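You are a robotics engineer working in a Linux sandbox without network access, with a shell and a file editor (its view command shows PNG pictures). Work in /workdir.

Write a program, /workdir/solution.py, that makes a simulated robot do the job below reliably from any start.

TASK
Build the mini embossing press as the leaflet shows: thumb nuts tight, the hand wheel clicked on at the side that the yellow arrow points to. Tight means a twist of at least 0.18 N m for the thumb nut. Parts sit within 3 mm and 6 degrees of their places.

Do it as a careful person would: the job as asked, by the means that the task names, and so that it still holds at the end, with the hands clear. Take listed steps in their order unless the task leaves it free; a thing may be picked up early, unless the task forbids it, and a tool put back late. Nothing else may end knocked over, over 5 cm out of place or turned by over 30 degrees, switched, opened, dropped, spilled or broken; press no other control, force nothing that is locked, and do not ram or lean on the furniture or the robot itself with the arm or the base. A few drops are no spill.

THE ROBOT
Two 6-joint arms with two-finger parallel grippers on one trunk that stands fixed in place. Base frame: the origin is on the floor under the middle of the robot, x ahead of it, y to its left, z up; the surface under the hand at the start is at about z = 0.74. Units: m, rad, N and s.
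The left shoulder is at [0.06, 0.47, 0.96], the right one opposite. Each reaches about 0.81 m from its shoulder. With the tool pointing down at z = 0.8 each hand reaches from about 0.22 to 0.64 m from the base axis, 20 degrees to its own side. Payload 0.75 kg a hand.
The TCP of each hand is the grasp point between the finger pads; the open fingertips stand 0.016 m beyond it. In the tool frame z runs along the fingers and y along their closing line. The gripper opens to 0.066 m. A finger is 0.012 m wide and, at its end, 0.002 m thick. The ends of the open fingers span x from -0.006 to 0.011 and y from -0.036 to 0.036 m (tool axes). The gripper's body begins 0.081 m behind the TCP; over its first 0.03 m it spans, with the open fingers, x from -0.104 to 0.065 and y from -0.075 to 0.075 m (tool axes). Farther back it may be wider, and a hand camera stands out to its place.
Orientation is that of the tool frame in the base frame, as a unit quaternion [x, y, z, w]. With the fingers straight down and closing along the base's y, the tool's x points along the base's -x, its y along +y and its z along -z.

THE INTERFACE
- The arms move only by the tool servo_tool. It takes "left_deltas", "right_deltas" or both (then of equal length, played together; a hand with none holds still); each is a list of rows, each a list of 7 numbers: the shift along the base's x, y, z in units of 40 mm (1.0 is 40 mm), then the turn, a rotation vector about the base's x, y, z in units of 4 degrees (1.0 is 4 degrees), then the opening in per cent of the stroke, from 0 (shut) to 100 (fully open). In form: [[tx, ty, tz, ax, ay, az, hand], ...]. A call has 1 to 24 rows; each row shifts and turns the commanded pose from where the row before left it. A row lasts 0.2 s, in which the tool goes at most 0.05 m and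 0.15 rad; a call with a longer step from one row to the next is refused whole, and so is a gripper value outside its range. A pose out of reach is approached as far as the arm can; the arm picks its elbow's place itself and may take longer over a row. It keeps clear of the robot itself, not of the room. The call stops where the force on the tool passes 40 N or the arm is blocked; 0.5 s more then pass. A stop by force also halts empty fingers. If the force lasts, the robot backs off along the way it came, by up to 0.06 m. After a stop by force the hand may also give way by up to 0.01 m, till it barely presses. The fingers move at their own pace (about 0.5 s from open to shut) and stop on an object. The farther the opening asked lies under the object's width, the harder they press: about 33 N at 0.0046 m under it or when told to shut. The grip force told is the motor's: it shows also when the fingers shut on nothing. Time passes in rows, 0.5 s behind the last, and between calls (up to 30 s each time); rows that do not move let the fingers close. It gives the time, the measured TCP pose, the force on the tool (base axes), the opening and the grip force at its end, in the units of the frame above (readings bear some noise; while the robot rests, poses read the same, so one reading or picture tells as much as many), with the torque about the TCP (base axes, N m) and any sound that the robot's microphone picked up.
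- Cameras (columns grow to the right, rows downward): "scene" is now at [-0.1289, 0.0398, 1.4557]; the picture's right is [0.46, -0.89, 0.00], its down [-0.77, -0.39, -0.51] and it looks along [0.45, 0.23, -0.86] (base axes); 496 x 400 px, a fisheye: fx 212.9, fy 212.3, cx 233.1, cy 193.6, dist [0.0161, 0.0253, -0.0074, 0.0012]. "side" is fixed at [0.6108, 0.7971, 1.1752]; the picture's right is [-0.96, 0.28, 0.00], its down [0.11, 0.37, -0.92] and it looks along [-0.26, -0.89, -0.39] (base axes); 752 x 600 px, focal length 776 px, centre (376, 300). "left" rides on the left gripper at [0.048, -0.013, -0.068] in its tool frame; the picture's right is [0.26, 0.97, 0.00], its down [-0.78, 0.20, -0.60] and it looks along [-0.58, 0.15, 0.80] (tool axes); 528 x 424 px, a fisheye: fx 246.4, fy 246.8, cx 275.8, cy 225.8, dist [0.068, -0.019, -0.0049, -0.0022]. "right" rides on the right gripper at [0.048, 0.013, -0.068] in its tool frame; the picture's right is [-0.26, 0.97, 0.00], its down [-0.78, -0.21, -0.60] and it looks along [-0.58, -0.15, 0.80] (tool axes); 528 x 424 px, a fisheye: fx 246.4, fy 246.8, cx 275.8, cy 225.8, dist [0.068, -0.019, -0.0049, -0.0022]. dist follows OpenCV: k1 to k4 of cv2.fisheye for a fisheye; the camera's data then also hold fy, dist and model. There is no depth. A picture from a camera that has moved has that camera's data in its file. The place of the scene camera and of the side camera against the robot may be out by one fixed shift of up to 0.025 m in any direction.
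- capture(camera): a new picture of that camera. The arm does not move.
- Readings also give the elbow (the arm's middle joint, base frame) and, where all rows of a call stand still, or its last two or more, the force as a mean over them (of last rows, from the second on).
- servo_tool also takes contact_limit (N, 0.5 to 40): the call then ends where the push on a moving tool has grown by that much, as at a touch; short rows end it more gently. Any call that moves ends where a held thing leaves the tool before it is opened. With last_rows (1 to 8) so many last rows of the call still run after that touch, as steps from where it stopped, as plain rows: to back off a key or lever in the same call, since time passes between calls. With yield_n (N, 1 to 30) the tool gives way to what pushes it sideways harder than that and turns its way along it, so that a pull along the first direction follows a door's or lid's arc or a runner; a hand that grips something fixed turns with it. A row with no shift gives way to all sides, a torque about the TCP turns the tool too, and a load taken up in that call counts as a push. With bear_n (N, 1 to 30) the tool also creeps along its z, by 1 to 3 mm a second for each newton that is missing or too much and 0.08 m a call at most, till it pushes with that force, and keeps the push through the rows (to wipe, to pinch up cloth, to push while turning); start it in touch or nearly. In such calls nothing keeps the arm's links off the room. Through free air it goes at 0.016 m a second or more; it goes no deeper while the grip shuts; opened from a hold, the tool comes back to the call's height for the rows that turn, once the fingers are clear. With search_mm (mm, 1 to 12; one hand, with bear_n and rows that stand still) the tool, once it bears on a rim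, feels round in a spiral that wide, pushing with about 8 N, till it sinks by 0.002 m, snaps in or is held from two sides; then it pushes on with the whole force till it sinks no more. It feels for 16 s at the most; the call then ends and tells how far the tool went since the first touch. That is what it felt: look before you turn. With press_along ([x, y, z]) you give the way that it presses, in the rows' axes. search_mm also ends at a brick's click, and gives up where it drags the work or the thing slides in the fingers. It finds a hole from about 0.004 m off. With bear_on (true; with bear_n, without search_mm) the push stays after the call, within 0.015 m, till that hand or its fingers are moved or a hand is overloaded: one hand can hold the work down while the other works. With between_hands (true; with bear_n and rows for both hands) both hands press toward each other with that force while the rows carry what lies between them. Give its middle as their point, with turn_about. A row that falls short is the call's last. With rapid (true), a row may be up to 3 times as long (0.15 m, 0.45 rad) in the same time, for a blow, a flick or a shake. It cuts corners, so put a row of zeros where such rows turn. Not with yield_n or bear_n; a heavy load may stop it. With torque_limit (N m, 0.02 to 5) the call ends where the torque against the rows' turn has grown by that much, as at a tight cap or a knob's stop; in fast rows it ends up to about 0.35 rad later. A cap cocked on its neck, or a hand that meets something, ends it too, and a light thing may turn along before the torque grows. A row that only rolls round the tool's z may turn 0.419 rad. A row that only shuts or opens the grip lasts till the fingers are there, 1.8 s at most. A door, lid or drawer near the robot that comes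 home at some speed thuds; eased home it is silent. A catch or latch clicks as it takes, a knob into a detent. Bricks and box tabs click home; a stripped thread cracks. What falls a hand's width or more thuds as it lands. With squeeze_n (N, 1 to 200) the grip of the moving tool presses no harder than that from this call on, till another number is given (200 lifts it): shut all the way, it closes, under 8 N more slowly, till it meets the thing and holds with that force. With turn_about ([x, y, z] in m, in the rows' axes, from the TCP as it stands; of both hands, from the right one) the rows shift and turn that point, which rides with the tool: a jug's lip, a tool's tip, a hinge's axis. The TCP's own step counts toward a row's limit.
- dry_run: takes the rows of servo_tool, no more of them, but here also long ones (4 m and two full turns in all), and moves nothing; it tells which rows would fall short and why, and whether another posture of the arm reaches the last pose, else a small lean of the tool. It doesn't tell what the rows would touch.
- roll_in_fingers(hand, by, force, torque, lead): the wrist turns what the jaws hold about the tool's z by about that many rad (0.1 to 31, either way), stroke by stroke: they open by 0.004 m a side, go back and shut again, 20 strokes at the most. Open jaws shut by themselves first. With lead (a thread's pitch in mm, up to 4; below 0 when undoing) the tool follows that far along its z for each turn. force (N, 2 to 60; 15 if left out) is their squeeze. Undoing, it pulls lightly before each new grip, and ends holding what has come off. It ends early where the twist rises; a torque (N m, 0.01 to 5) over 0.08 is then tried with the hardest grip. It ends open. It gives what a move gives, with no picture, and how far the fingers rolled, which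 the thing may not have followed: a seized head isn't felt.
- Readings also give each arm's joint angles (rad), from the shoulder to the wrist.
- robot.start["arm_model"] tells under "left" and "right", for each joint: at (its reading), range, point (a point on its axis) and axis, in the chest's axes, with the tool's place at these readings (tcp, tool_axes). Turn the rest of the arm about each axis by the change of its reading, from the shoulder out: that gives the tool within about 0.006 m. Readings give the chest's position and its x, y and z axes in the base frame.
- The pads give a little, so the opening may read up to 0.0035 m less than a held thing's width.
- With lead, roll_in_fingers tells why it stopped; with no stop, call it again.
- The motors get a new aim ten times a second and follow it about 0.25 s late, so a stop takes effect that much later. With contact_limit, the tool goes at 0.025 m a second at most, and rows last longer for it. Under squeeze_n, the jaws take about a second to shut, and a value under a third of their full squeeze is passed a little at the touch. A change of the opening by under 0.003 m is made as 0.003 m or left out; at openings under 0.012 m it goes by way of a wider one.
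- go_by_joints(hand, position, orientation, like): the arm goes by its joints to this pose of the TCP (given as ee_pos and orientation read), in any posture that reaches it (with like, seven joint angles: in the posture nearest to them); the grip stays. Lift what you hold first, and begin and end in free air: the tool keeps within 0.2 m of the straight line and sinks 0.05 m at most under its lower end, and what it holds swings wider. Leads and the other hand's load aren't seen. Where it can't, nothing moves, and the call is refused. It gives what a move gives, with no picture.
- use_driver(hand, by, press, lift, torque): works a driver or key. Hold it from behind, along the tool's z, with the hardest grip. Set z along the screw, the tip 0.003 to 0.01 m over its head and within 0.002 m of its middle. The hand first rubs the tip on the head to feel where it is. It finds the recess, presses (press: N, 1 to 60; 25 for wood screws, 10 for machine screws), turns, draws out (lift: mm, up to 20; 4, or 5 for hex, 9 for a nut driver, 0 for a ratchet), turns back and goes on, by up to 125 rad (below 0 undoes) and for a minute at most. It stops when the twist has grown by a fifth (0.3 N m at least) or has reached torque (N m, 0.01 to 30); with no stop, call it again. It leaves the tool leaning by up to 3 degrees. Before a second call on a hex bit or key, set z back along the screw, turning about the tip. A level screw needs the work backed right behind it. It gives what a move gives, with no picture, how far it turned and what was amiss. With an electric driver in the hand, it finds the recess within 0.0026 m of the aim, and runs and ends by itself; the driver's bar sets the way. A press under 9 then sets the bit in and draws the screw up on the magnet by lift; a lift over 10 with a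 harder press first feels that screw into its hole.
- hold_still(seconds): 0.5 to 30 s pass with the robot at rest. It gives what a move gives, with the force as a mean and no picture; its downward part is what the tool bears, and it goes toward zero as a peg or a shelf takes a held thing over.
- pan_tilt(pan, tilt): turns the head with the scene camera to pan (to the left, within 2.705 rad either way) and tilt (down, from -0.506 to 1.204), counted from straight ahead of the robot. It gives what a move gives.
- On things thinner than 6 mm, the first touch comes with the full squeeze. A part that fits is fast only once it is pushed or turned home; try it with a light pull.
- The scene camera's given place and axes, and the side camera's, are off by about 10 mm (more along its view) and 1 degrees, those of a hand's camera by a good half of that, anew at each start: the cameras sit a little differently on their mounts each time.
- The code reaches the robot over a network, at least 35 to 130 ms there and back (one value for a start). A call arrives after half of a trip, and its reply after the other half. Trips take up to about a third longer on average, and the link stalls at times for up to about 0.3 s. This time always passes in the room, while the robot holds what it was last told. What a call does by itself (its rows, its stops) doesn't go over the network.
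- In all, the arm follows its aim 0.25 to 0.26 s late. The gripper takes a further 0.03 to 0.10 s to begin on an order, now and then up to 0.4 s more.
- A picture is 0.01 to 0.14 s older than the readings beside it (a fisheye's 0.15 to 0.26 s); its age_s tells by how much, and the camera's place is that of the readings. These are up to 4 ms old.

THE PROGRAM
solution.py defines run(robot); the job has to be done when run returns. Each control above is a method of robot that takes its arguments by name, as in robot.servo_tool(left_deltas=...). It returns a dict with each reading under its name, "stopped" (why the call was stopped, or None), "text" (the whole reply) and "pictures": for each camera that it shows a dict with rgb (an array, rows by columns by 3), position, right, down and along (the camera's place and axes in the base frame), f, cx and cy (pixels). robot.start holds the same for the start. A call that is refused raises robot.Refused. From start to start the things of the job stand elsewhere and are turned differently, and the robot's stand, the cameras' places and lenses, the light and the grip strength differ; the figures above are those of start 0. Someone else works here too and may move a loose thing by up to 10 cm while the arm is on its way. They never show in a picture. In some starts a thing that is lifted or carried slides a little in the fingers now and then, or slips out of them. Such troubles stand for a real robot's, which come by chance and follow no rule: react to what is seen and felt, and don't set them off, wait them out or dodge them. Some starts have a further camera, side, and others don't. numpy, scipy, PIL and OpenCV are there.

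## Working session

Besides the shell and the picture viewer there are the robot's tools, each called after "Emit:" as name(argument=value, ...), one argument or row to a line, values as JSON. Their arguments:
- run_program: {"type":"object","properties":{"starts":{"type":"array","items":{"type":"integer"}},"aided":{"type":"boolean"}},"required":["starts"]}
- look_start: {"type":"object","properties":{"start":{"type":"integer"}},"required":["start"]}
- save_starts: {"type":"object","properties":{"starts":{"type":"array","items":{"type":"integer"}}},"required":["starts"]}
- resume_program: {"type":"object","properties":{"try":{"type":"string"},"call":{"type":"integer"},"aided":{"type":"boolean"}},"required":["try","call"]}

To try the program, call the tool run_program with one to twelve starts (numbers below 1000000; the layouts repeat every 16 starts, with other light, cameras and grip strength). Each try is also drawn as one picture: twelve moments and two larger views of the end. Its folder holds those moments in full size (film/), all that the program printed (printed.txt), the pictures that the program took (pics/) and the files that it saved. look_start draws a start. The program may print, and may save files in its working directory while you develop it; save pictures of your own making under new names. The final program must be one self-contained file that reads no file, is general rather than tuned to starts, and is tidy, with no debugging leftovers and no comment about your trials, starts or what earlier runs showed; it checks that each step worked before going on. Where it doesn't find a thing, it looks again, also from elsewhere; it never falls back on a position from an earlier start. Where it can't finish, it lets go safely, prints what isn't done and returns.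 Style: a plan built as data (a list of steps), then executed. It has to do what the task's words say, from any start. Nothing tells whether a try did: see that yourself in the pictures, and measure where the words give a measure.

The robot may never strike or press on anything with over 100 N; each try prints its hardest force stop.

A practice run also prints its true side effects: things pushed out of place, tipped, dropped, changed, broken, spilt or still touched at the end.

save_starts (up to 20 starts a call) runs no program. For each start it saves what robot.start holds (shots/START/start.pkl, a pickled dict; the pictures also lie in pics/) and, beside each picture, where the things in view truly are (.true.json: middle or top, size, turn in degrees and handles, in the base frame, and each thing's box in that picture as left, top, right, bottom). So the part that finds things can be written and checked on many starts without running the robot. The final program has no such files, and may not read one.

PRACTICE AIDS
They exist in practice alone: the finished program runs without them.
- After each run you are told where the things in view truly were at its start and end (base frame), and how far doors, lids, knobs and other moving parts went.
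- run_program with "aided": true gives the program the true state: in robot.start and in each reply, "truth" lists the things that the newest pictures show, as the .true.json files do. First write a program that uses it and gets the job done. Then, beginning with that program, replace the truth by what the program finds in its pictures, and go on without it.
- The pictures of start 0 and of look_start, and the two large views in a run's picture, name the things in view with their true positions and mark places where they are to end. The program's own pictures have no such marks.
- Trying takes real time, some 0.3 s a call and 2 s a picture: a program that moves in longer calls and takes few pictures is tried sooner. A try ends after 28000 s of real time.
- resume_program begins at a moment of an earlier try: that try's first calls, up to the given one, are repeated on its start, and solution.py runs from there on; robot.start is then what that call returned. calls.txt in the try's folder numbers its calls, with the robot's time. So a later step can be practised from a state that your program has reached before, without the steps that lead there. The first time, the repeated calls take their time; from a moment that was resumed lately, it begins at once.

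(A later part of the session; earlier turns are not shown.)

```bash
cd /workdir; cat src/i_grips.py src/j_handle.py
```

```text
# ---------------------------------------------------------------- ways to hold the parts

PAD_MIDDLE = 3.5 * MM


def turns(axis, count, flip=None):
    """Poses turned evenly about an axis, and each of them also turned over about `flip`."""
    poses = [pose(R=R) for R in about(axis, np.arange(count) * 2 * np.pi / count)]
    return np.array(poses + [T @ pose(R=about(flip, np.pi)) for T in poses if flip is not None])


class Grips:
    """The ways to pinch one kind of part. Each site gives the point between the pads, the axis
    along which they close, the width there, how far beyond the TCP that point is held (all in mm)
    and a cost. The fingers may come from all round that axis."""

    def __init__(self, symmetries, *sites, middle=PAD_MIDDLE):
        self.symmetries = symmetries
        rows = []
        for centre, across, width, depth, cost in sites:
            first = X if across is Z else Z
            for side, turn in itertools.product(SIDES, np.arange(0, 360, 6) * DEG):
                ahead = rot(across * turn) @ first
                R = np.c_[cross(side * across, ahead), side * across, ahead]
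                rows.append((pose(np.array(centre) * MM - R @ [middle, 0, depth * MM], R), width * MM, cost))
        self.tools, self.widths, self.costs = (np.array(column) for column in zip(*rows))

    def nearest(self, T, like):
        """Of the poses in which the part looks as it does at T, the one nearest to `like`."""
        twins = T @ self.symmetries
        return twins[np.einsum("sij,ij->s", twins[:, :3, :3], like[:3, :3]).argmax()]


GRIPS = dict(
    base=Grips(turns(2, 2), ((49, 0, 10), X, 40, 9, 0), ((65, 0, 10), Y, 8, 9, 1.5)),
    frame=Grips(turns(2, 2), ((19, 0, 62), Y, 18.2, 8, 0), ((21, 0, 69), Y, 18.2, 10, 0.1),
                ((21.7, 0, 73), X, 30.5, 11, 0.8), *(((21.7, y, 45), X, 30.5, 11, 0.8) for y in (-2, 2))),
    bed=Grips(turns(2, 2), ((0, 0, 25), Y, 52, 8, 0), ((12, 0, 26), Y, 52, 9, 0.1), ((20, 0, 28), Y, 52, 10, 0.2),
              ((0, 0, 28), X, 58, 10, 0.3), ((0, 10, 29), X, 58, 10, 0.4), ((0, 17, 29), X, 58, 10, 0.5),
              ((0, 0, 18), Z, 35.7, 8, 0.3)),
    block=Grips(turns(2, 2, 1), ((0, 0, 2), Y, 23.9, 10, 0), ((0, 0, 0), Y, 23.9, 11, 0.05),
                ((0, 0, 0), Z, 24.5, 11, 0.1), ((0, 10.5, 2), X, 20.6, 10, 0.4)),
    rubber=Grips(turns(1, 36, 2), *(((0, y, 0), X, 32, 11, cost) for y, cost in ((0, 0), (12, 0.15), (22, 0.4)))),
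    steel=Grips(turns(1, 36), ((0, -1, 0), X, 32, 10.5, 0)),
    bridge=Grips(turns(2, 2), ((0, 0, 20), X, 13.2, 10, 0), ((0, 0, 21), Y, 29.8, 10, 0.1)),
    nut=Grips(turns(2, 18), ((0, 0, 0), X, 25.6, 12, 0), middle=0),
    ball=Grips(turns(2, 36), ((0, 0, 1), X, 32, 13, 0), ((0, 0, 3), X, 32, 15, 0.5)),
    wheel=Grips(turns(1, 24), ((0, -18, 0), X, 53.4, 9, 0), ((0, -18, 18), Y, 19.9, 9, 0.2)),
)
RESTS = dict(POSTURES, frame=POSTURES["frame"][:2], bed=POSTURES["bed"][:2], bridge=POSTURES["bridge"][:1],
             wheel=POSTURES["wheel"][1:])
ROLLERS = ("rubber", "steel")
PLAYS = np.array([8, 5.5, 3.5]) * MM
BACK_OFF = 45 * MM
REST_LIFT = 25 * MM * Z
HOP_COST = 0.8
GRIPPER_CORNERS = np.array([(-1, 0, 16), (9.5, 0, 16), (-114, 0, -95), (62, 0, -72)]) * MM


class Spot:
    """One pose of a part, where it comes from or goes to by `lift`, with the cost of every way to
    hold it there: by hand, symmetry and grip. Clearances are checked only when a way is wanted.
    With `twist` the fingers come askew by that angle, and turn the part on the table as they close.
    With `anyhow` they take it like a ball, whichever of its edges they meet."""

    def __init__(self, cell, part, T, lift=REST_LIFT, twist=0, anyhow=False):
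        self.cell, self.part, self.T, self.lift, self.anyhow = cell, part, T, lift, anyhow
        self.grips = GRIPS["ball" if anyhow else part.kind]
        stance = pose(T[:3, 3]) if anyhow else nudged(T, np.r_[0 * Z, twist * Z])
        self.tools = stance @ self.grips.symmetries[:, None] @ self.grips.tools
        self.cost = np.full((2,) + self.tools.shape[:2], np.inf)
        self.openings, self.world = {}, None
        lowest = (self.tools[..., 2, :3] @ GRIPPER_CORNERS.T).min(-1) + self.tools[..., 2, 3] \
            - np.abs(self.tools[..., 2, 1]) * self.grips.widths / 2
        above = (self.tools[..., 2, 2] < -0.2) & (lowest > min(BOARD_TOP, apply(T, part.shape.hull)[:, 2].min()) + MM)
        tools = self.tools[above]
        lifted = tools + pose(lift) - np.eye(4)
        for cost, hand in zip(self.cost, cell.hands):
            comfort = np.minimum(hand.comfort(hand.solve(tools)), hand.comfort(hand.solve(lifted)))
            strain = np.exp(-np.maximum(comfort, 0) / 0.12) + 0.3 * np.arccos(-tools[:, 2, 2].clip(-1, 1)) ** 2
            cost[above] = np.where(comfort > 0.03, strain, np.inf)
        self.charge(self.grips.costs / 2 + 2 * abs(twist))

    def charge(self, extra):
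        """Add to the cost of each way."""
        self.cost += extra
        self.least = self.cost.min(1)
        return self

    def room(self, hand, tool, width):
        """The clearance of the gripper as it comes and goes, and the opening that gives most of it."""
        if self.world is None:
            others = [body for body in [self.cell.furniture] + self.cell.things
                      if body is not self.part and not (body.kind == "cradles" and self.part.kind in ROLLERS)]
            self.world = Bulk(others), Bulk(others + [Body(self.part.kind, self.T)])

        def along(world, opening, way):
            gripper, gap = hand.bulk(opening), PLAYS[0]
            for share in (0, 0.15, 0.35, 0.6, 1):
                gap = gap if gap < MM else min(gap, world.clearance(gripper, shifted(tool, way * share), gap))
            return gap

        best, widest = 0, None
        carrying = along(self.world[0], width, self.lift)
        for play in PLAYS:
            opening = min(width + 2 * play, OPEN)
            gap = best < min(play, carrying) and along(self.world[1], opening, -tool[:3, 2] * BACK_OFF)
            if gap > best:
                best, widest = gap, opening
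        return min(best, carrying), widest

    def way(self, h, g):
        """The cheapest way with this hand and grip that has room, if any has."""
        while True:
            way = h, self.cost[h, :, g].argmin(), g
            if np.isinf(self.cost[way]) or way in self.openings:
                return way
            gap, self.openings[way] = self.room(self.cell.hands[h], self.tools[way[1:]], self.grips.widths[g])
            self.cost[way] += (2.5 * MM / gap) ** 2 - 0.1 if gap > 1.3 * MM else np.inf
            self.least[h, g] = self.cost[h, :, g].min()
            if np.isfinite(self.cost[way]):
                return way


class Hop:
    """One hand takes a part at one spot and puts it down at another. `take` and `leave`
    are the tool's poses in the part's frame there, which differ by a symmetry at most."""

    def __init__(self, source, target, h, g):
        self.source, self.target = source, target
        self.hand, self.width = source.cell.hands[h], source.grips.widths[g]
        ways = [(spot, spot.way(h, g)) for spot in (source, target)]
        self.cost = sum(spot.cost[way] for spot, way in ways)
        self.take, self.leave = (inv(spot.T) @ spot.tools[way[1:]] for spot, way in ways)
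        self.take_opening, self.leave_opening = (spot.openings.get(way) for spot, way in ways)


def cheapest_chain(stages, budget):
    """Cheap hops through one spot of each stage, and their cost; none if that exceeds the budget."""
    best, patience = None, 30
    for _ in range(1500):
        tables = [np.array([spot.least.ravel() for spot in stage]) for stage in stages]
        holding = [tables[0]]
        for table in tables[1:-1]:
            holding.append(table + (table + holding[-1].min(0)).min(1, keepdims=True) + HOP_COST)
        total = tables[-1] + holding[-1].min(0)
        if not patience or total.min() > budget - 0.02:
            break
        chain, to = [], total.min(1).argmin()
        for n in range(len(stages) - 2, -1, -1):
            since, way = np.unravel_index((holding[n] + tables[n + 1][to]).argmin(), holding[n].shape)
            chain.insert(0, Hop(stages[n][since], stages[n + 1][to], *divmod(way, tables[0].shape[1] // 2)))
            to = since
        cost = sum(hop.cost + HOP_COST for hop in chain) - HOP_COST
        if cost < budget:
            best, budget = chain, cost
        patience -= cost < budget + 1.5
    return best, budget


def free_places(cell, part, kept_free=()):
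    """Places on the board where the part can be set down to be taken afresh."""
    board, = cell.known("board")
    reach = np.linalg.norm((part.shape.hull - part.shape.middle)[:, :2], axis=1).max()
    places = apply(board.T, ground([-0.15 + reach, -0.32 + reach], [0.15 - reach, 0.32 - reach], 0)[::2, ::2].reshape(-1, 3))
    others = [thing for thing in [*cell.things, *kept_free] if thing not in (board, part)]
    free = cKDTree(np.concatenate([thing.hull() for thing in others])[:, :2]).query(places[:, :2])[0] - reach
    for thing in others:
        free[thing.solids().contain(places + 5 * MM * Z)] = 0
    far = np.max([np.linalg.norm(places - hand.shoulder, axis=1) for hand in cell.hands], 0)
    merit, chosen = np.where(free > 12 * MM, np.minimum(free, 0.04) - 0.15 * far, -np.inf), []
    while len(chosen) < 5 and np.isfinite(merit.max()):
        chosen.append(places[merit.argmax()])
        merit[np.linalg.norm(places - chosen[-1], axis=1) < 0.08] = -np.inf
    return chosen


def resting_spots(cell, part, kept_free=()):
    return [Spot(cell, part, lying(part.kind, about(2, turn * DEG) @ R, place))
            for place in free_places(cell, part, kept_free) for R, angles in RESTS[part.kind] for turn in angles]


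def lift_for(cell, part):
    """How a part comes free: from within the press it must rise above the studs."""
    points = apply(inv(cell.base.T), part.hull())
    if (np.abs(points.mean(0)[:2]) < PLATE).all():
        return Z * max(STUD_TOP * MM - points[:, 2].min(), REST_LIFT[2])
    return REST_LIFT


def plan_hops(cell, targets):
    """How best to bring a part to one of these spots: straight there, or by way of one or two rests.
    A block that no good grip reaches is first brought nearer anyhow."""
    best, cost = None, 9.0
    ends, rests = {}, {}
    for spot in targets:
        ends.setdefault(spot.part, []).append(spot)
    for stops, part in itertools.product(range(3), ends):
        if cost > stops * (HOP_COST + 0.4) + 0.6:
            if stops and part not in rests:
                rests[part] = resting_spots(cell, part)
            if not stops or rests[part]:
                twists = np.arange(-24, 25, 12) * DEG if part.kind == "bridge" else [0]
                sources = [Spot(cell, part, part.T, lift_for(cell, part), twist) for twist in twists]
                chain, cost = cheapest_chain([sources] + [rests.get(part)] * stops + [ends[part]], cost)
                best = chain or best
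    for part in ends:
        if part.kind == "block" and cost > 4 and np.linalg.norm(part.T[:2, 3] - cell.known("board")[0].T[:2, 3], np.inf) > 0.14:
            nearer = [Spot(cell, part, lying("block", part.T[:3, :3], place), anyhow=True) for place in free_places(cell, part)]
            chain, extra = cheapest_chain([[Spot(cell, part, part.T, anyhow=True)], nearer], cost - 2.5)
            best, cost = chain or best, extra + 2.5
    return best, cost
# ---------------------------------------------------------------- taking and setting down

ROUGH = np.r_[1.3 * MM, 1.3 * MM, 1.3 * MM, 1.5 * DEG, 1.5 * DEG, 1.5 * DEG]


def ring(size):
    """No nudge at all, then level nudges all round of this size and of twice this size."""
    return [np.zeros(6)] + [np.r_[about(2, turn) @ X * radius, 0 * Z] for radius in (size, 2 * size) for turn in range(6)]


class Handler(Survey):
    """Takes parts up and sets them down."""

    def miss(self, hand, goal, point):
        """The shift at a point, and the turn, that would take the tool to the goal."""
        motion = goal @ inv(hand.T)
        return np.r_[apply(motion, point) - point, rotvec(motion[:3, :3])]

    def bring(self, hand, goal, point=None, tolerance=ROUGH, tries=3):
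        """Move the tool straight to a pose near by, and trim it by the readings."""
        point = goal[:3, 3] if point is None else point
        if (np.abs(self.miss(hand, goal, point)) > 3 * ROUGH).any():
            self.slide(hand, goal)
        for _ in range(tries):
            miss = self.miss(hand, goal, point)
            note("   trim", miss[:3] / MM, miss[3:] / DEG)
            if (np.abs(miss) <= tolerance).all():
                break
            step = hand.trim(miss, point - hand.T[:3, 3], tolerance)
            self.follow(hand, [hand.want + step * share for share in eased(1)], 2)

    def lean(self, hand, goal, speed, still=2):
        """Lead the tool straight to a pose that it may not get to, keeping count of the strain."""
        self.lead(hand, hand.line(hand.tool(hand.want), goal, speed), still)

    def locate(self, views, thing, nudges):
        """Fit a thing to new pictures, starting afresh from each nudge in turn until it matches them well."""
        before, best, least = thing.T, thing.T, SEEN
        for nudge in nudges:
            thing.put(nudged(before, nudge))
            quality = match(fit(views, [thing] + thing.riders, [thing], (14, 9, 5, 3, 2), self.things))
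            if quality > least:
                best, least = thing.T, quality
            if quality > CLEARLY_SEEN:
                break
        note("  locate", thing.kind, round(least, 2), round(quality, 2), between(before, best)[:3] / MM, between(before, best)[3:] / DEG, nudge.any())
        thing.put(best)
        if least == SEEN:
            raise Trouble("the " + thing.kind + " is not where it should be")

    def locate_resting(self, views, thing, doubt):
        thing.loosen([doubt, doubt, 2 * MM], np.array([0.7, 0.7, 4]) * MM / thing.shape.reach)
        self.locate(views, thing, ring(1.5 * doubt))

    def check_load(self, hand):
        """See how the part lies between the fingers."""
        part, anyhow = hand.load, hand.hop.source.anyhow
        if abs(hand.gap - hand.hop.width + 1.5 * MM) > (13 if anyhow else 5) * MM:
            raise Trouble("the " + part.kind + " is not properly in the hand")
        if anyhow:
            return
        view = self.snap(hand)
        hand.loosen_load(3 * MM, 6 * DEG)
        slips = [pose(X * x + Z * z, about(1, turn * DEG)) for turn in (0, 10, -10, 22, -22)
                 for x, z in np.array([(0, 0), (0, 5), (5, 0), (-5, 0)]) * MM]
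        self.locate([view], part, [between(part.T, hand.T @ slip @ hand.grasp) for slip in slips])
        hand.grasp = inv(hand.T) @ part.T

    def pinch(self, hop):
        """Close the fingers on a part, correcting the way to it by pictures."""
        hand, part = hop.hand, hop.source.part
        self.park(self.other(hand))
        hand.opening = hop.take_opening
        self.travel(hand, hand.solve(backed(part.T @ hop.take, BACK_OFF)))
        planned = part.T
        for back, doubt in ((32 * MM, 4 * MM), (0, 1.5 * MM)):
            self.locate_resting([self.snap(hand)], part, doubt)
            if np.greater(apart(planned, part.T), (8 * MM, 10 * DEG)).any():
                raise Trouble("the " + part.kind + " has been moved")
            self.bring(hand, backed(part.T @ hop.take, back))
        self.set_fingers(hand, 0)
        note("  gap", round(hand.gap / MM, 1), round(hop.width / MM, 1))
        hand.want = hand.q

    def take(self, hop):
        hand = hop.hand
        self.pinch(hop)
        hand.load, hand.hop, hand.way_out = hop.source.part, hop, None
        hand.grasp = hand.meant = inv(hop.leave)
        self.slide(hand, shifted(hand.T, hop.source.lift + 8 * MM * Z))
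        self.check_load(hand)

    def let_go(self, hand, opening):
        """Take the strain off the arm, open the fingers and draw them back."""
        self.play({hand: hand.easing()}, 0)
        hand.load = None
        self.set_fingers(hand, opening)
        hand.want = hand.q
        self.slide(hand, backed(hand.T, BACK_OFF))

    def set_down(self, hop):
        hand, part, spot = hop.hand, hop.source.part, hop.target
        self.travel(hand, hand.solve(shifted(spot.T, spot.lift) @ inv(hand.grasp)))
        self.check_load(hand)
        self.bring(hand, shifted(spot.T, 4 * MM * Z) @ inv(hand.grasp))
        self.lean(hand, shifted(spot.T, -2 * MM * Z) @ inv(hand.grasp), 3 * MM)
        self.let_go(hand, hop.leave_opening)
        part.T = spot.T
        if spot.anyhow:
            return self.take_stock()
        self.locate_resting([self.snap(hand)], part, 4 * MM)

    def put_back(self, hand):
        """Free a hand after a mishap: what it still holds goes back to where it was taken from."""
        hand.forget_aim()
        if hand.load and hand.gap > 5 * MM:
            part, hop = hand.load, hand.hop
            try:
                if hand.way_out is not None:
                    self.slide(hand, shifted(hand.T, hand.way_out * (hand.way_out @ (hand.clear_at - hand.T[:3, 3]))), 4 * MM)
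                origin = hop.source.T @ hop.take
                self.travel(hand, hand.solve(shifted(origin, hop.source.lift)))
                self.slide(hand, shifted(origin, 3 * MM * Z), 4 * MM)
            finally:
                self.let_go(hand, hop.take_opening)
                part.T = hop.source.T
        elif hand.load:
            hand.load.T, hand.load = hand.hop.source.T, None
        elif hand.opening < hand.gap:
            self.let_go(hand, min(hand.gap + 12 * MM, OPEN))
```

```bash
cd /workdir; cat src/k_fit.py
```

```text
# ---------------------------------------------------------------- fitting parts into the press

HOVER = 14 * MM
SKIM = 2.5 * MM


class Fitter(Handler):
    """Lines a held part up with its seat, with both hand cameras, and slides it home."""

    def seat(self, step, height=0.0):
        """The pose of a step's part, this far out from its seat."""
        return self.base.T @ pose(np.array(step.place) * MM + step.out * height)

    def outward(self, step):
        return self.base.T[:3, :3] @ step.out

    def tool_for(self, hand, step, height):
        grasp = hand.grasp
        if step.action == "screw_on":
            grasp = pose(grasp[:3, 3], turn_to(grasp[:3, 2], -Z) @ grasp[:3, :3])
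        return self.seat(step, height) @ inv(grasp)

    def offset(self, part, step):
        """How far a part is from its seat: shift and turn, in the press's axes."""
        return between(inv(self.base.T) @ self.seat(step), inv(self.base.T) @ part.T)

    def height(self, part, step):
        return self.offset(part, step)[:3] @ step.out

    def on_guides(self, step):
        """The part that is on its way into a step's seat already, if there is one, taken the right way round."""
        for part in self.loose(step.kind):
            T = GRIPS[part.kind].nearest(part.T, self.seat(step))
            shift, turn = np.split(self.offset(Body(part.kind, T), step), 2)
            if np.linalg.norm(cross(shift, step.out)) < 4 * MM and -4 * MM < shift @ step.out < (step.travel + 2) * MM \
                    and np.linalg.norm(turn) < 0.3:
                part.T = T
                return part
        return None

    def post_observer(self, hand, part, tools):
        """Bring the other hand's camera to where it sees a part, clear of this hand at these tool poses."""
        other, lookouts = self.other(hand), self.lookouts[self.other(hand)]
        swept = Bulk([body for T in tools for body in hand.gripper(T, OPEN)]
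                     + [Body("forearm", hand.forearm(q)) for q in map(hand.solve, tools) if np.isfinite(q).all()])
        hiders = Solids.joined([body.solids() for body in hand.gripper(tools[0], hand.gap) + self.base.riders])
        sights = unit(part.middle() - lookouts.cameras[:, :3, 3])
        across = np.linalg.norm(cross(sights, unit(part.middle() - (tools[0] @ hand.eye())[:3, 3])), axis=1)
        press_in_view = np.clip(0.3 + lookouts.sight(self.base.T[None, :3, 3])[1][:, 0] / 0.3, 0, 1)
        for k in lookouts.ranked(part, hiders, across * press_in_view):
            q = lookouts.q[k]
            arm = Bulk(other.gripper(other.tool(q), OPEN) + [Body("forearm", other.forearm(q))])
            if swept.clearance(arm, np.eye(4), 0.03) >= 0.03:
                other.opening = OPEN
                path = self.route(other, q)
                if path:
                    self.follow(other, path, 2)
                    note("  observer", round(across[k], 2))
                    return other
        self.park(other)
        return None

    def measure(self, hand, part, observer, reaches=(6, 4, 3, 2)):
        """Fit the press and a part to the hands' pictures, as the working hand has them.
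        If they match badly, the press may have been pushed: start afresh from places round about."""
        views = [self.snap(arm) for arm in (hand, observer) if arm]
        views[-1].info = sigmas(2 * MM, 0.5 * DEG)
        press = [self.base] + [rider for rider in self.base.riders if rider is not part]
        free, outcomes = [self.base, part] + views[1:], []
        before = [thing.T for thing in free]
        for nudge in ring(4 * MM):
            self.base.put(nudged(before[0], nudge))
            self.base.loosen(2 * MM, 0.7 * DEG)
            part.T = nudged(before[1], nudge * (not hand.load))
            if hand.load:
                hand.loosen_load(1.5 * MM, 2 * DEG)
            else:
                part.loosen(1.5 * MM, 2 * DEG)
            for view in views[1:]:
                view.T = before[2]
            sightings = fit(views, press + [part], free, reaches, self.things)
            matches = match([seen for seen in sightings if seen.body is not part]), match(sightings, part)
            outcomes.append((min(matches), self.base.T, part.T))
            if min(matches) > SURE:
                break
        quality, *poses = max(outcomes, key=lambda outcome: outcome[0])
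        for thing, T in zip(free, poses):
            thing.put(T)
        note("  measure", len(outcomes), round(quality, 2), np.array(matches), between(before[1], part.T)[:3] / MM, between(before[1], part.T)[3:] / DEG, between(before[0], self.base.T)[:3] / MM)
        if hand.load:
            hand.grasp = inv(hand.T) @ part.T
        if quality < SEEN:
            raise Trouble("the " + part.kind + " is not where it should be on the press")

    def astray(self, part, step):
        """By what share of the play the part's leading points would miss their guides."""
        tips = np.array(step.tips) * MM
        miss = apply(inv(self.seat(step)) @ part.T, tips) - tips
        return np.linalg.norm(miss - np.outer(miss @ step.out, step.out), axis=1).max() / (step.play * MM)

    def line_up(self, hand, step, aside):
        """Swoop down to just over the mouth until the readings say that the part will go in."""
        goal = shifted(self.tool_for(hand, step, step.travel * MM + SKIM), aside)
        for attempt in range(8):
            self.lead(hand, hand.swoop(shifted(goal, self.outward(step) * 9 * MM), goal), 2)
            miss = self.astray(Body(step.kind, shifted(hand.load.T, -aside)), step)
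            note("   swoop", round(miss, 2), self.offset(hand.load, step)[:3] / MM, self.offset(hand.load, step)[3:] / DEG)
            if miss < 0.55 + 0.1 * attempt and abs(self.height(hand.load, step) - step.travel * MM - SKIM) < 2 * MM:
                hand.want = hand.q
                return
            if attempt > 1 and miss > 8:
                raise Trouble("the arm is held back")
            hand.want = hand.q + np.clip(hand.want - hand.q, -0.02, 0.02) * (0.35 if attempt else 0)

    def advance(self, hand, step, height, speed):
        """Lead the part to this height over its seat. Tells how far it has stayed short of that."""
        self.lean(hand, self.tool_for(hand, step, height), speed)
        note("  advance", round(height / MM, 1), self.offset(hand.load, step)[:3] / MM, self.offset(hand.load, step)[3:] / DEG)
        return self.height(hand.load, step) - height

    def dip(self, hand, step, height):
        """Go straight on towards this height, with a light push."""
        out = self.outward(step)
        path = hand.line(hand.tool(hand.want), shifted(hand.tool(hand.want), out * (height - self.height(hand.load, step))), 2.5 * MM)
        self.lead(hand, path + hand.ramp(path[-1], path[-1] + hand.give(path[-1], -2 * out)), 2)
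        note("   dip", self.offset(hand.load, step)[:3] / MM, self.offset(hand.load, step)[3:] / DEG)

    def wiggle(self, hand, step, height, size):
        """Bear on the part towards this height and work it to and fro, all round."""
        goal, out = self.tool_for(hand, step, height), self.outward(step)
        petals = [rot(out * turn) @ self.base.T[:3, 0] * size * np.sin(3 * turn) for turn in np.linspace(0, np.pi, 19)]
        self.lead(hand, hand.line(hand.tool(hand.want), goal, 4 * MM) + [hand.solve(shifted(goal, v)) for v in petals], 2)
        note("   wiggle", self.offset(hand.load, step)[:3] / MM, self.offset(hand.load, step)[3:] / DEG)

    def work_down(self, hand, step, observer, end, tries):
        """Lead a part along its guides, wiggling it where it catches. Tells whether it has got there."""
        catches = 0
        while self.height(hand.load, step) > end + 3 * MM:
            start = self.height(hand.load, step)
            stride = 6 * MM if start > (step.travel - step.ledge - 4) * MM else 14 * MM
            if self.advance(hand, step, max(start - stride, end), 4 * MM) > 3 * MM:
                caught = self.height(hand.load, step)
                self.wiggle(hand, step, max(caught - 6 * MM, end - 2 * MM), (3 + catches % 3) * MM)
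                if self.height(hand.load, step) > max(caught - 2.5 * MM, end + 3 * MM):
                    catches += 1
                    self.advance(hand, step, caught + 2 * MM, 4 * MM)
                    self.measure(hand, hand.load, observer)
                    if catches == tries:
                        return False
        return True

    def enter(self, hand, step, observer):
        """Peck at the mouth, each time a little elsewhere, until the part is on its guides; then lead it in."""
        mouth, out = step.travel * MM, self.outward(step)
        for attempt in range(14):
            aside = rot(out * 2.4 * attempt) @ self.base.T[:3, 0] * step.play * MM * min(attempt // 2 * 0.2, 1.2)
            self.line_up(hand, step, aside)
            self.dip(hand, step, mouth - 3.5 * MM)
            if self.height(hand.load, step) < mouth - 2 * MM:
                self.measure(hand, hand.load, observer)
                note("  entered", attempt, self.offset(hand.load, step)[:3] / MM, self.offset(hand.load, step)[3:] / DEG)
                if self.height(hand.load, step) < mouth - 2 * MM and self.work_down(hand, step, observer, step.drop * MM, 6):
                    return
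            self.advance(hand, step, mouth + 6 * MM, 4 * MM)
            self.measure(hand, hand.load, observer)
        raise Trouble("the " + step.kind + " does not go in")

    def hover(self, hand, step, watched=True):
        """Bring the held part before its seat, and measure it there. Returns the hand that looks on, if any."""
        part, mouth = hand.load, step.travel * MM
        self.travel(hand, hand.solve(self.tool_for(hand, step, mouth + HOVER)))
        hand.way_out, hand.clear_at = self.outward(step), hand.T[:3, 3]
        self.check_load(hand)
        tools = [self.tool_for(hand, step, height) for height in (mouth + HOVER, 0)]
        tools.append(backed(tools[-1], BACK_OFF))
        observer = self.post_observer(hand, Body(step.kind, self.seat(step, mouth)), tools) if watched else None
        self.measure(hand, part, observer, (12, 8, 5, 3, 2))
        self.bring(hand, self.tool_for(hand, step, mouth + 7 * MM), tries=1)
        self.measure(hand, part, observer)
        return observer

    def check_seat(self, hand, part, step, observer):
        """See that a part which has been let go sits where it belongs."""
        part.T = self.seat(step)
        self.measure(hand, part, observer, (10, 6, 4, 3, 2))
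        note("  seated", self.offset(part, step)[:3] / MM, self.offset(part, step)[3:] / DEG)
        if np.linalg.norm(self.offset(part, step)[:3]) > 4 * MM:
            raise Trouble("the " + part.kind + " is not seated")
        self.mount(part, step)

    def mount(self, part, step):
        """From now on, count a part as belonging to the press."""
        part.T = self.seat(step)
        part.ride(self.base)

    def slide_home(self, hop, step):
        hand = hop.hand
        observer = self.hover(hand, step)
        self.enter(hand, step, observer)
        for stroke in step.strokes:
            goal = self.tool_for(hand, step, step.drop * MM)
            self.lean(hand, shifted(goal, self.base.T[:3, :3] @ stroke * MM), 3 * MM, 0)
            note("   stroke", self.offset(hand.load, step)[:3] / MM, self.offset(hand.load, step)[3:] / DEG)
        self.let_go(hand, hop.leave_opening)
        self.check_seat(hand, hop.source.part, step, observer)
```

```bash
cd /workdir; cat src/l_press.py src/m_plan.py
```

```text
# ---------------------------------------------------------------- moving the press, and fastening

UPRIGHT_REACH = 0.56
WRIST_TURN = 2.6
NUT_TRAVEL, PITCH = 7.3 * MM, 1 * MM
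NUT_HOLD, NUT_OPENING, NUT_CLOSING = np.array([1, 0, 11.5]) * MM, 37 * MM, 19 * MM
SNUG, TIGHT = 0.1, 0.35
NUT_TOP = 103
FINGERTIP = np.array([4, 0, 16]) * MM
HOLD_DOWN = 14


class Mechanic(Fitter):

    def best_stand(self, fixed):
        """The shift that best brings all studs within reach of an upright hand, and the parts in its way."""
        board, = self.known("board")
        shifts = ground([-0.18, -0.18], [0.03, 0.18], 0)[1::2, 1::2].reshape(-1, 3)
        studs = apply(self.base.T, np.c_[STUDS, np.zeros(4)] * MM) + shifts[:, None]
        spans = np.array([np.linalg.norm((studs - hand.foot(hand.error)[:3] @ np.r_[hand.shoulder, 1])[..., :2], axis=-1)
                          for hand in self.hands])
        cost = 6 * np.maximum(spans.min(0).max(1) - UPRIGHT_REACH, 0) + 0.5 * spans.mean(2).max(0) \
            + 0.3 * np.linalg.norm(shifts, axis=1) + 0.04 * shifts.any(1)
        corners = apply(self.base.T, np.array([(i * PLATE[0], j * PLATE[1], 0) for i in SIDES for j in SIDES]))
        cost[(np.abs(apply(inv(board.T), corners + shifts[:, None])[..., :2]) > [0.16, 0.33]).any((1, 2))] += 1
        way = (np.linspace(0, 1, 8)[:, None, None] * shifts @ self.base.T[:3, :3])[..., None, :2]
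        blocks = {}
        for thing in self.loose() + self.known("cradles"):
            gaps = (np.abs(apply(inv(self.base.T), thing.hull()[::3])[:, :2] - way) - PLATE).max(-1).min(-1)
            blocks[thing] = gaps.min(0) < np.minimum(gaps[0] - 2 * MM, 20 * MM)
            cost += blocks[thing] * (9 if thing in fixed else dict(nut=0.04, block=0.06, bed=0.08).get(thing.kind, 1))
        best = cost.argmin()
        return shifts[best], [thing for thing, blocked in blocks.items() if blocked[best]]

    def clear_way(self):
        """Move aside what keeps the press from its best stand. Returns the shift to that stand."""
        fixed = self.known("cradles")
        for _ in range(8):
            shift, blockers = self.best_stand(fixed)
            note("DRAW", shift, [b.kind for b in blockers], round(self.robot.t), len(self.robot.log))
            if not blockers:
                return shift
            ghosts = [Body("base", shifted(self.base.T, shift * share)) for share in (0.5, 1)]
            stands = blockers[0].T[2, 2] > 0.9
            hops, _ = plan_hops(self, [spot for spot in resting_spots(self, blockers[0], ghosts)
                                       if spot.T[2, 2] > 0.9 or not stands])
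            if hops:
                self.take(hops[0])
                self.set_down(hops[0])
            else:
                fixed.append(blockers[0])
        return 0 * Z

    def draw_near(self, step):
        """Slide the press towards the arms."""
        shift = self.clear_way()
        if np.linalg.norm(shift) < 5 * MM:
            return
        spot = Spot(self, self.base, self.base.T, 0 * Z).charge(Spot(self, self.base, shifted(self.base.T, shift), 0 * Z).cost)
        hops, _ = cheapest_chain([[spot], [spot]], 12.0)
        if not hops:
            raise Trouble("no way to grip the base")
        hand = hops[0].hand
        self.pinch(hops[0])
        start, grasp = hand.T, inv(hand.T) @ self.base.T
        for _ in range(12):
            left = (start[:3, 3] + shift - hand.T[:3, 3]) * [1, 1, 0.5]
            note("  drag", left / MM, between(hand.T, hand.tool(hand.want))[:3] / MM, between(start, hand.T)[3:] / DEG)
            if np.linalg.norm(left) < 6 * MM or apart(hand.T, hand.tool(hand.want))[0] > 0.09:
                break
            self.lean(hand, shifted(hand.tool(hand.want), unit(left) * np.clip(np.linalg.norm(left), 0.01, 0.04)), 6 * MM)
        self.play({hand: hand.easing()}, 2)
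        self.base.put(levelled(hand.T @ grasp, self.base.T[2, 3]))
        hand.want = hand.q
        self.let_go(hand, hops[0].take_opening)
        self.locate_resting(self.inspect(self.base), self.base, 8 * MM)

    def roll(self, hand, to, pace=0.4, **options):
        """Turn the tool about its own axis to this angle of the wrist."""
        turn = np.r_[np.zeros(5), hand.sense * to - hand.want[5]]
        path = [hand.want + turn * share for share in eased(abs(turn[5]) / pace)]
        self.play({hand: hand.rows(path, 2.9)}, 0, rapid=True, **options)

    def start_thread(self, hand, nut, step):
        """Set the nut on its stud and turn it by most of a turn, until it holds against a light pull."""
        for attempt in range(8):
            self.line_up(hand, step, rot(Z * 2.4 * attempt) @ X * 0.25 * MM * attempt)
            self.dip(hand, step, (step.travel - 2.5) * MM)
            hand.load = None
            self.roll(hand, WRIST_TURN, 0.23)
            low = hand.T
            self.lean(hand, shifted(low, 5 * MM * Z), 2 * MM)
            note("  pulled", (hand.T - low)[:3, 3] / MM)
            if hand.T[2, 3] < low[2, 3] + 2.3 * MM:
                return self.leave_nut(hand, nut, step, 2 * WRIST_TURN)
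            self.roll(hand, -WRIST_TURN)
            hand.load = nut
            self.measure(hand, nut, None)
        raise Trouble("the nut does not take the thread")

    def screw_on(self, hop, step):
        hand = hop.hand
        wrist = hand.solve(self.tool_for(hand, step, 0))[5]
        turn = pose(R=about(2, -WRIST_TURN - hand.sense * wrist))
        hand.grasp, hand.meant = hand.grasp @ turn, hand.meant @ turn
        hand.carry()
        self.hover(hand, step, watched=False)
        self.start_thread(hand, hop.source.part, step)
        self.run_down(hand, hop.source.part, step)

    def upright(self, spot):
        return spot.charge(np.where(spot.tools[..., 2, 2] < -0.999, 0, np.inf))

    def reach_nut(self, nut):
        """Bring an open hand over a nut that is on its stud, and return that hand."""
        T = levelled(nut.T, nut.T[2, 3])
        spot = self.upright(Spot(self, nut, T))
        hops, _ = cheapest_chain([[spot], [spot]], 12.0)
        if not hops:
            raise Trouble("no way to reach the nut")
        hand = hops[0].hand
        self.park(self.other(hand))
        hand.opening = NUT_OPENING
        above = hand.solve(backed(T @ hops[0].take, 25 * MM))
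        self.travel(hand, np.r_[above[:5], -hand.sense * WRIST_TURN])
        return hand

    def new_hold(self, hand, nut, squeeze):
        """Turn the open fingers back, centre them on a nut by a picture, close them and bear down a little."""
        if hand.sense * hand.q[5] > 0.3 - WRIST_TURN:
            self.roll(hand, -WRIST_TURN)
        self.measure(hand, nut, None, (12, 8, 5, 3, 2))
        upright = turn_to(hand.T[:3, 2], -Z) @ hand.T[:3, :3]
        self.bring(hand, pose(nut.T[:3, 3] - upright @ NUT_HOLD, upright), tolerance=ROUGH * [1, 1, 1.3, 1, 1, 3])
        self.set_fingers(hand, NUT_CLOSING, squeeze)
        self.lean(hand, shifted(hand.tool(hand.want), -3 * MM * Z), 3 * MM, 0)

    def leave_nut(self, hand, nut, step, turned):
        """Open the fingers round a nut that has been turned down its stud by this angle."""
        self.play({hand: hand.easing()}, 0)
        nut.T = self.seat(step, np.clip(self.height(nut, step) - PITCH * turned / (2 * np.pi), 0, NUT_TRAVEL))
        self.set_fingers(hand, NUT_OPENING)
        hand.want = hand.q

    def run_down(self, hand, nut, step):
        """Spin a nut down until it is snug, with a grip too light to harm the thread."""
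        for _ in range(16):
            self.new_hold(hand, nut, 14)
            with contextlib.suppress(Trouble):
                self.roll(hand, WRIST_TURN, 0.4 if self.height(nut, step) > 1.8 * MM else 0.23, torque_limit=SNUG)
            wrist = hand.sense * hand.q[5]
            snug = wrist < WRIST_TURN - 0.1 or hand.twist[2] > 2 * SNUG
            note("  stroke", self.offset(nut, step)[:3] / MM, (inv(hand.T) @ nut.T)[:3, 3] / MM, hand.twist, round(hand.gap / MM, 1), round(hand.q[5], 2))
            self.leave_nut(hand, nut, step, wrist + WRIST_TURN)
            if snug and self.height(nut, step) < 3 * MM:
                break
        self.slide(hand, backed(hand.T, 25 * MM))
        self.check_seat(hand, nut, step, None)

    def tighten(self, step):
        """Turn a nut on, little by little, until the wrist feels the twist."""
        nut = min(self.base.riders, key=lambda part: apart(part.T, self.seat(step))[0])
        hand = self.reach_nut(nut)
        for _ in range(4):
            self.new_hold(hand, nut, 200)
            while hand.twist[2] < TIGHT and hand.sense * hand.want[5] < WRIST_TURN:
                self.roll(hand, hand.sense * hand.want[5] + (0.02 if hand.twist[2] > SNUG else 0.04))
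                note("  turn", round(hand.q[5], 3), round(hand.want[5] - hand.q[5], 3), hand.twist, round(hand.gap / MM, 1), (inv(hand.T) @ nut.T)[:3, 3] / MM)
            tight = hand.twist[2] >= TIGHT
            self.leave_nut(hand, nut, step, 0)
            if tight:
                return self.slide(hand, backed(hand.T, 25 * MM))
        raise Trouble("the nut does not get tight")

    def brace(self, hand):
        """Bring a hand's shut fingers just over a nut opposite the wheel. Returns the posture of touch, if any."""
        tops = apply(self.base.T, np.array([(x, y, NUT_TOP) for x, y in STUDS if y > 0]) * MM)
        tilts = np.array([10, 20, 30, 40]) * DEG
        tools = hand.leaning(*tops.T[..., None, None], np.arange(0, 360, 30)[:, None] * DEG, tilts) @ pose(-FINGERTIP)
        merit = np.minimum(hand.comfort(hand.solve(tools)), 0.4) - 0.3 * np.abs(tilts - 25 * DEG)
        world, hand.opening = self.obstacles(hand), 0
        for k in np.argsort(-merit, None)[:np.count_nonzero(merit > 0.05)]:
            tool = tools.reshape(-1, 4, 4)[k]
            above = shifted(tool, 25 * MM * Z)
            path = world.clearance(hand.bulk(0), above, ROOM) >= ROOM and self.route(hand, hand.solve(above))
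            if path:
                self.follow(hand, path, 2)
                self.bring(hand, shifted(tool, 5 * MM * Z), tolerance=2 * ROUGH)
                return hand.solve(tool)
        return None

    def strain(self, *pushes):
        """Have each hand, taken to stand in the posture given with it, push with the force given with it."""
        self.play({hand: hand.rows(hand.ramp(hand.want, q + hand.give(q, force)))
                   for hand, q, force in pushes if q is not None})

    def click_on(self, hop, step):
        """Push the wheel home while the other hand holds the press down and against it, and try it with a pull."""
        hand, wheel, other, out = hop.hand, hop.source.part, self.other(hop.hand), self.outward(step)
        self.enter(hand, step, self.hover(hand, step))
        home, stand = hand.solve(self.tool_for(hand, step, 0)), self.brace(other)
        note("  brace", stand)
        self.heard, hand.load = "", None
        self.strain((hand, hand.want, 0 * Z), (other, stand, -HOLD_DOWN * Z))
        for force in np.arange(0, 26, 1.5):
            self.strain((hand, home, -out * force), (other, stand, 0.6 * out * force - HOLD_DOWN * Z))
            wheel.T = hand.T @ hand.grasp
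            note("  pushed", force, self.offset(wheel, step)[:3] / MM, self.offset(wheel, step)[3:] / DEG, self.robot.log[-1][2][hand.name + "_wrist_force"], self.robot.log[-1][2][other.name + "_wrist_force"], other.T[:3, 3] / MM)
            if self.heard or self.height(wheel, step) < -8 * MM:
                break
        pushed = hand.T[:3, 3]
        self.strain((hand, hand.q, 3.5 * out), (other, stand, -HOLD_DOWN * Z))
        fast = (hand.T[:3, 3] - pushed) @ out < 7 * MM
        note("  pulled", (hand.T[:3, 3] - pushed) / MM)
        self.play({hand: hand.easing(), other: other.easing()}, 2)
        self.slide(other, shifted(other.T, 30 * MM * Z))
        if not fast:
            hand.load = wheel
            raise Trouble("the wheel does not click on")
        self.let_go(hand, hop.leave_opening)
        self.check_seat(hand, wheel, step, None)
# ---------------------------------------------------------------- the plan

# A step names what to do and with which part. Then, in mm and in the press's frame: the part's seat, the length
# of its way in, the height from which it may slide home by itself, its leading points, the play they have
# at the mouth, how much farther in a second mouth lies, and the direction in which the part would come out.
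Step = collections.namedtuple("Step", "action kind place travel drop tips play ledge strokes out",
                              defaults=[None] * 6 + [0, (), Z])
FRAME_TIPS, ROLLER_TIPS = [(-27, 0, 0), (27, 0, 0)], [(0, -38, 0), (0, 38, 0)]
BLOCK_TIPS, BED_TIPS = [(0, -10, -10), (0, 10, -10)], [(-16, 0, 0), (16, 0, 0)]

PLAN = [
    Step("survey", "kit"),
    Step("draw_near", "base"),
    *(Step("slide_home", "frame", (0, y, 0), 95.3, 0, FRAME_TIPS, 1.1, 7.5) for y in (-48, 48)),
    Step("slide_home", "rubber", (0, 0, 20), 63.5, 2, ROLLER_TIPS, 1.2),
    *(Step("slide_home", "bed", (x, 0, 0), 16, 8, BED_TIPS, 1.1) for x in (49, -49)),
    *(Step("slide_home", "block", (0, y, 38.2), 52, 8, BLOCK_TIPS, 0.7, 4, [(0, y / 8, 0)]) for y in (-48, 48)),
    Step("slide_home", "steel", (0, 0, 56.4), 27.1, 0, ROLLER_TIPS, 1.2, 0, [(0, y, -3) for y in (-7, 7, 0)]),
    Step("slide_home", "bridge", (0, 0, 78), 17.3, 0, [(x, y, 0) for x, y in STUDS], 1.1, 7.5, [(0, 0, -3)]),
    *(Step("screw_on", "nut", (x, y, 95.5), 7.3, 7.3, [(0, 0, -7.5)], 1.3) for x, y in STUDS),
    *(Step("tighten", "nut", (*STUDS[k], 95.5)) for k in (0, 3, 1, 2)),
    Step("click_on", "wheel", (0, -63, 56.4), 13.2, 6, [(0, 0, 0)], 1.0, 0, (), -Y),
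    Step("withdraw", "hands"),
]
TRIES = 3


class Builder(Mechanic):

    def targets(self, step):
        lift = self.outward(step) * ((step.travel - step.drop) * MM + HOVER)
        spots = [Spot(self, part, self.seat(step, step.drop * MM), lift) for part in self.loose(step.kind)]
        return [self.upright(spot) for spot in spots] if step.kind == "nut" else spots

    def attempt(self, step):
        if step.travel is None:
            return getattr(self, step.action)(step)
        part = self.on_guides(step)
        if part and step.action == "screw_on":
            return self.run_down(self.reach_nut(part), part, step)
        if part and self.height(part, step) < 3 * MM:
            return self.mount(part, step)
        for _ in range(5):
            hops, cost = plan_hops(self, self.targets(step))
            note("STEP", step.kind, step.place, [hop.hand.name + str(round(angle(hop.target.T[:3, :3] @ hop.leave[:3, 2], -Z) / DEG)) for hop in hops or []], round(cost, 2), round(self.robot.t), len(self.robot.log))
            if not hops:
                break
            self.take(hops[0])
            if hops[0].target.lift is not REST_LIFT:
                return getattr(self, step.action)(hops[0], step)
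            self.set_down(hops[0])
        raise Trouble("no way to bring the " + step.kind + " to its place")

    def free_hands(self):
        for hand in self.hands:
                self.put_back(hand)

    def perform(self, step):
        """Do one step. After a mishap, free the hands, look over the table and try again."""
        for tries in range(TRIES):
            try:
                if tries and step.action != "survey":
                    self.take_stock([(step.kind, pose(np.array(step.place) * MM))] if step.travel else [])
                return self.attempt(step)
            except Exception as trouble:
                note("TROUBLE", trouble, len(self.robot.log), traceback.format_exc().replace("\n", " ").split("in attempt")[-1][-600:])
                last = trouble
                self.free_hands()
        raise last

    def withdraw(self, step):
        """Take both hands well clear of the press."""
        for hand in self.hands:
            hand.opening = OPEN
            self.park(hand)
```

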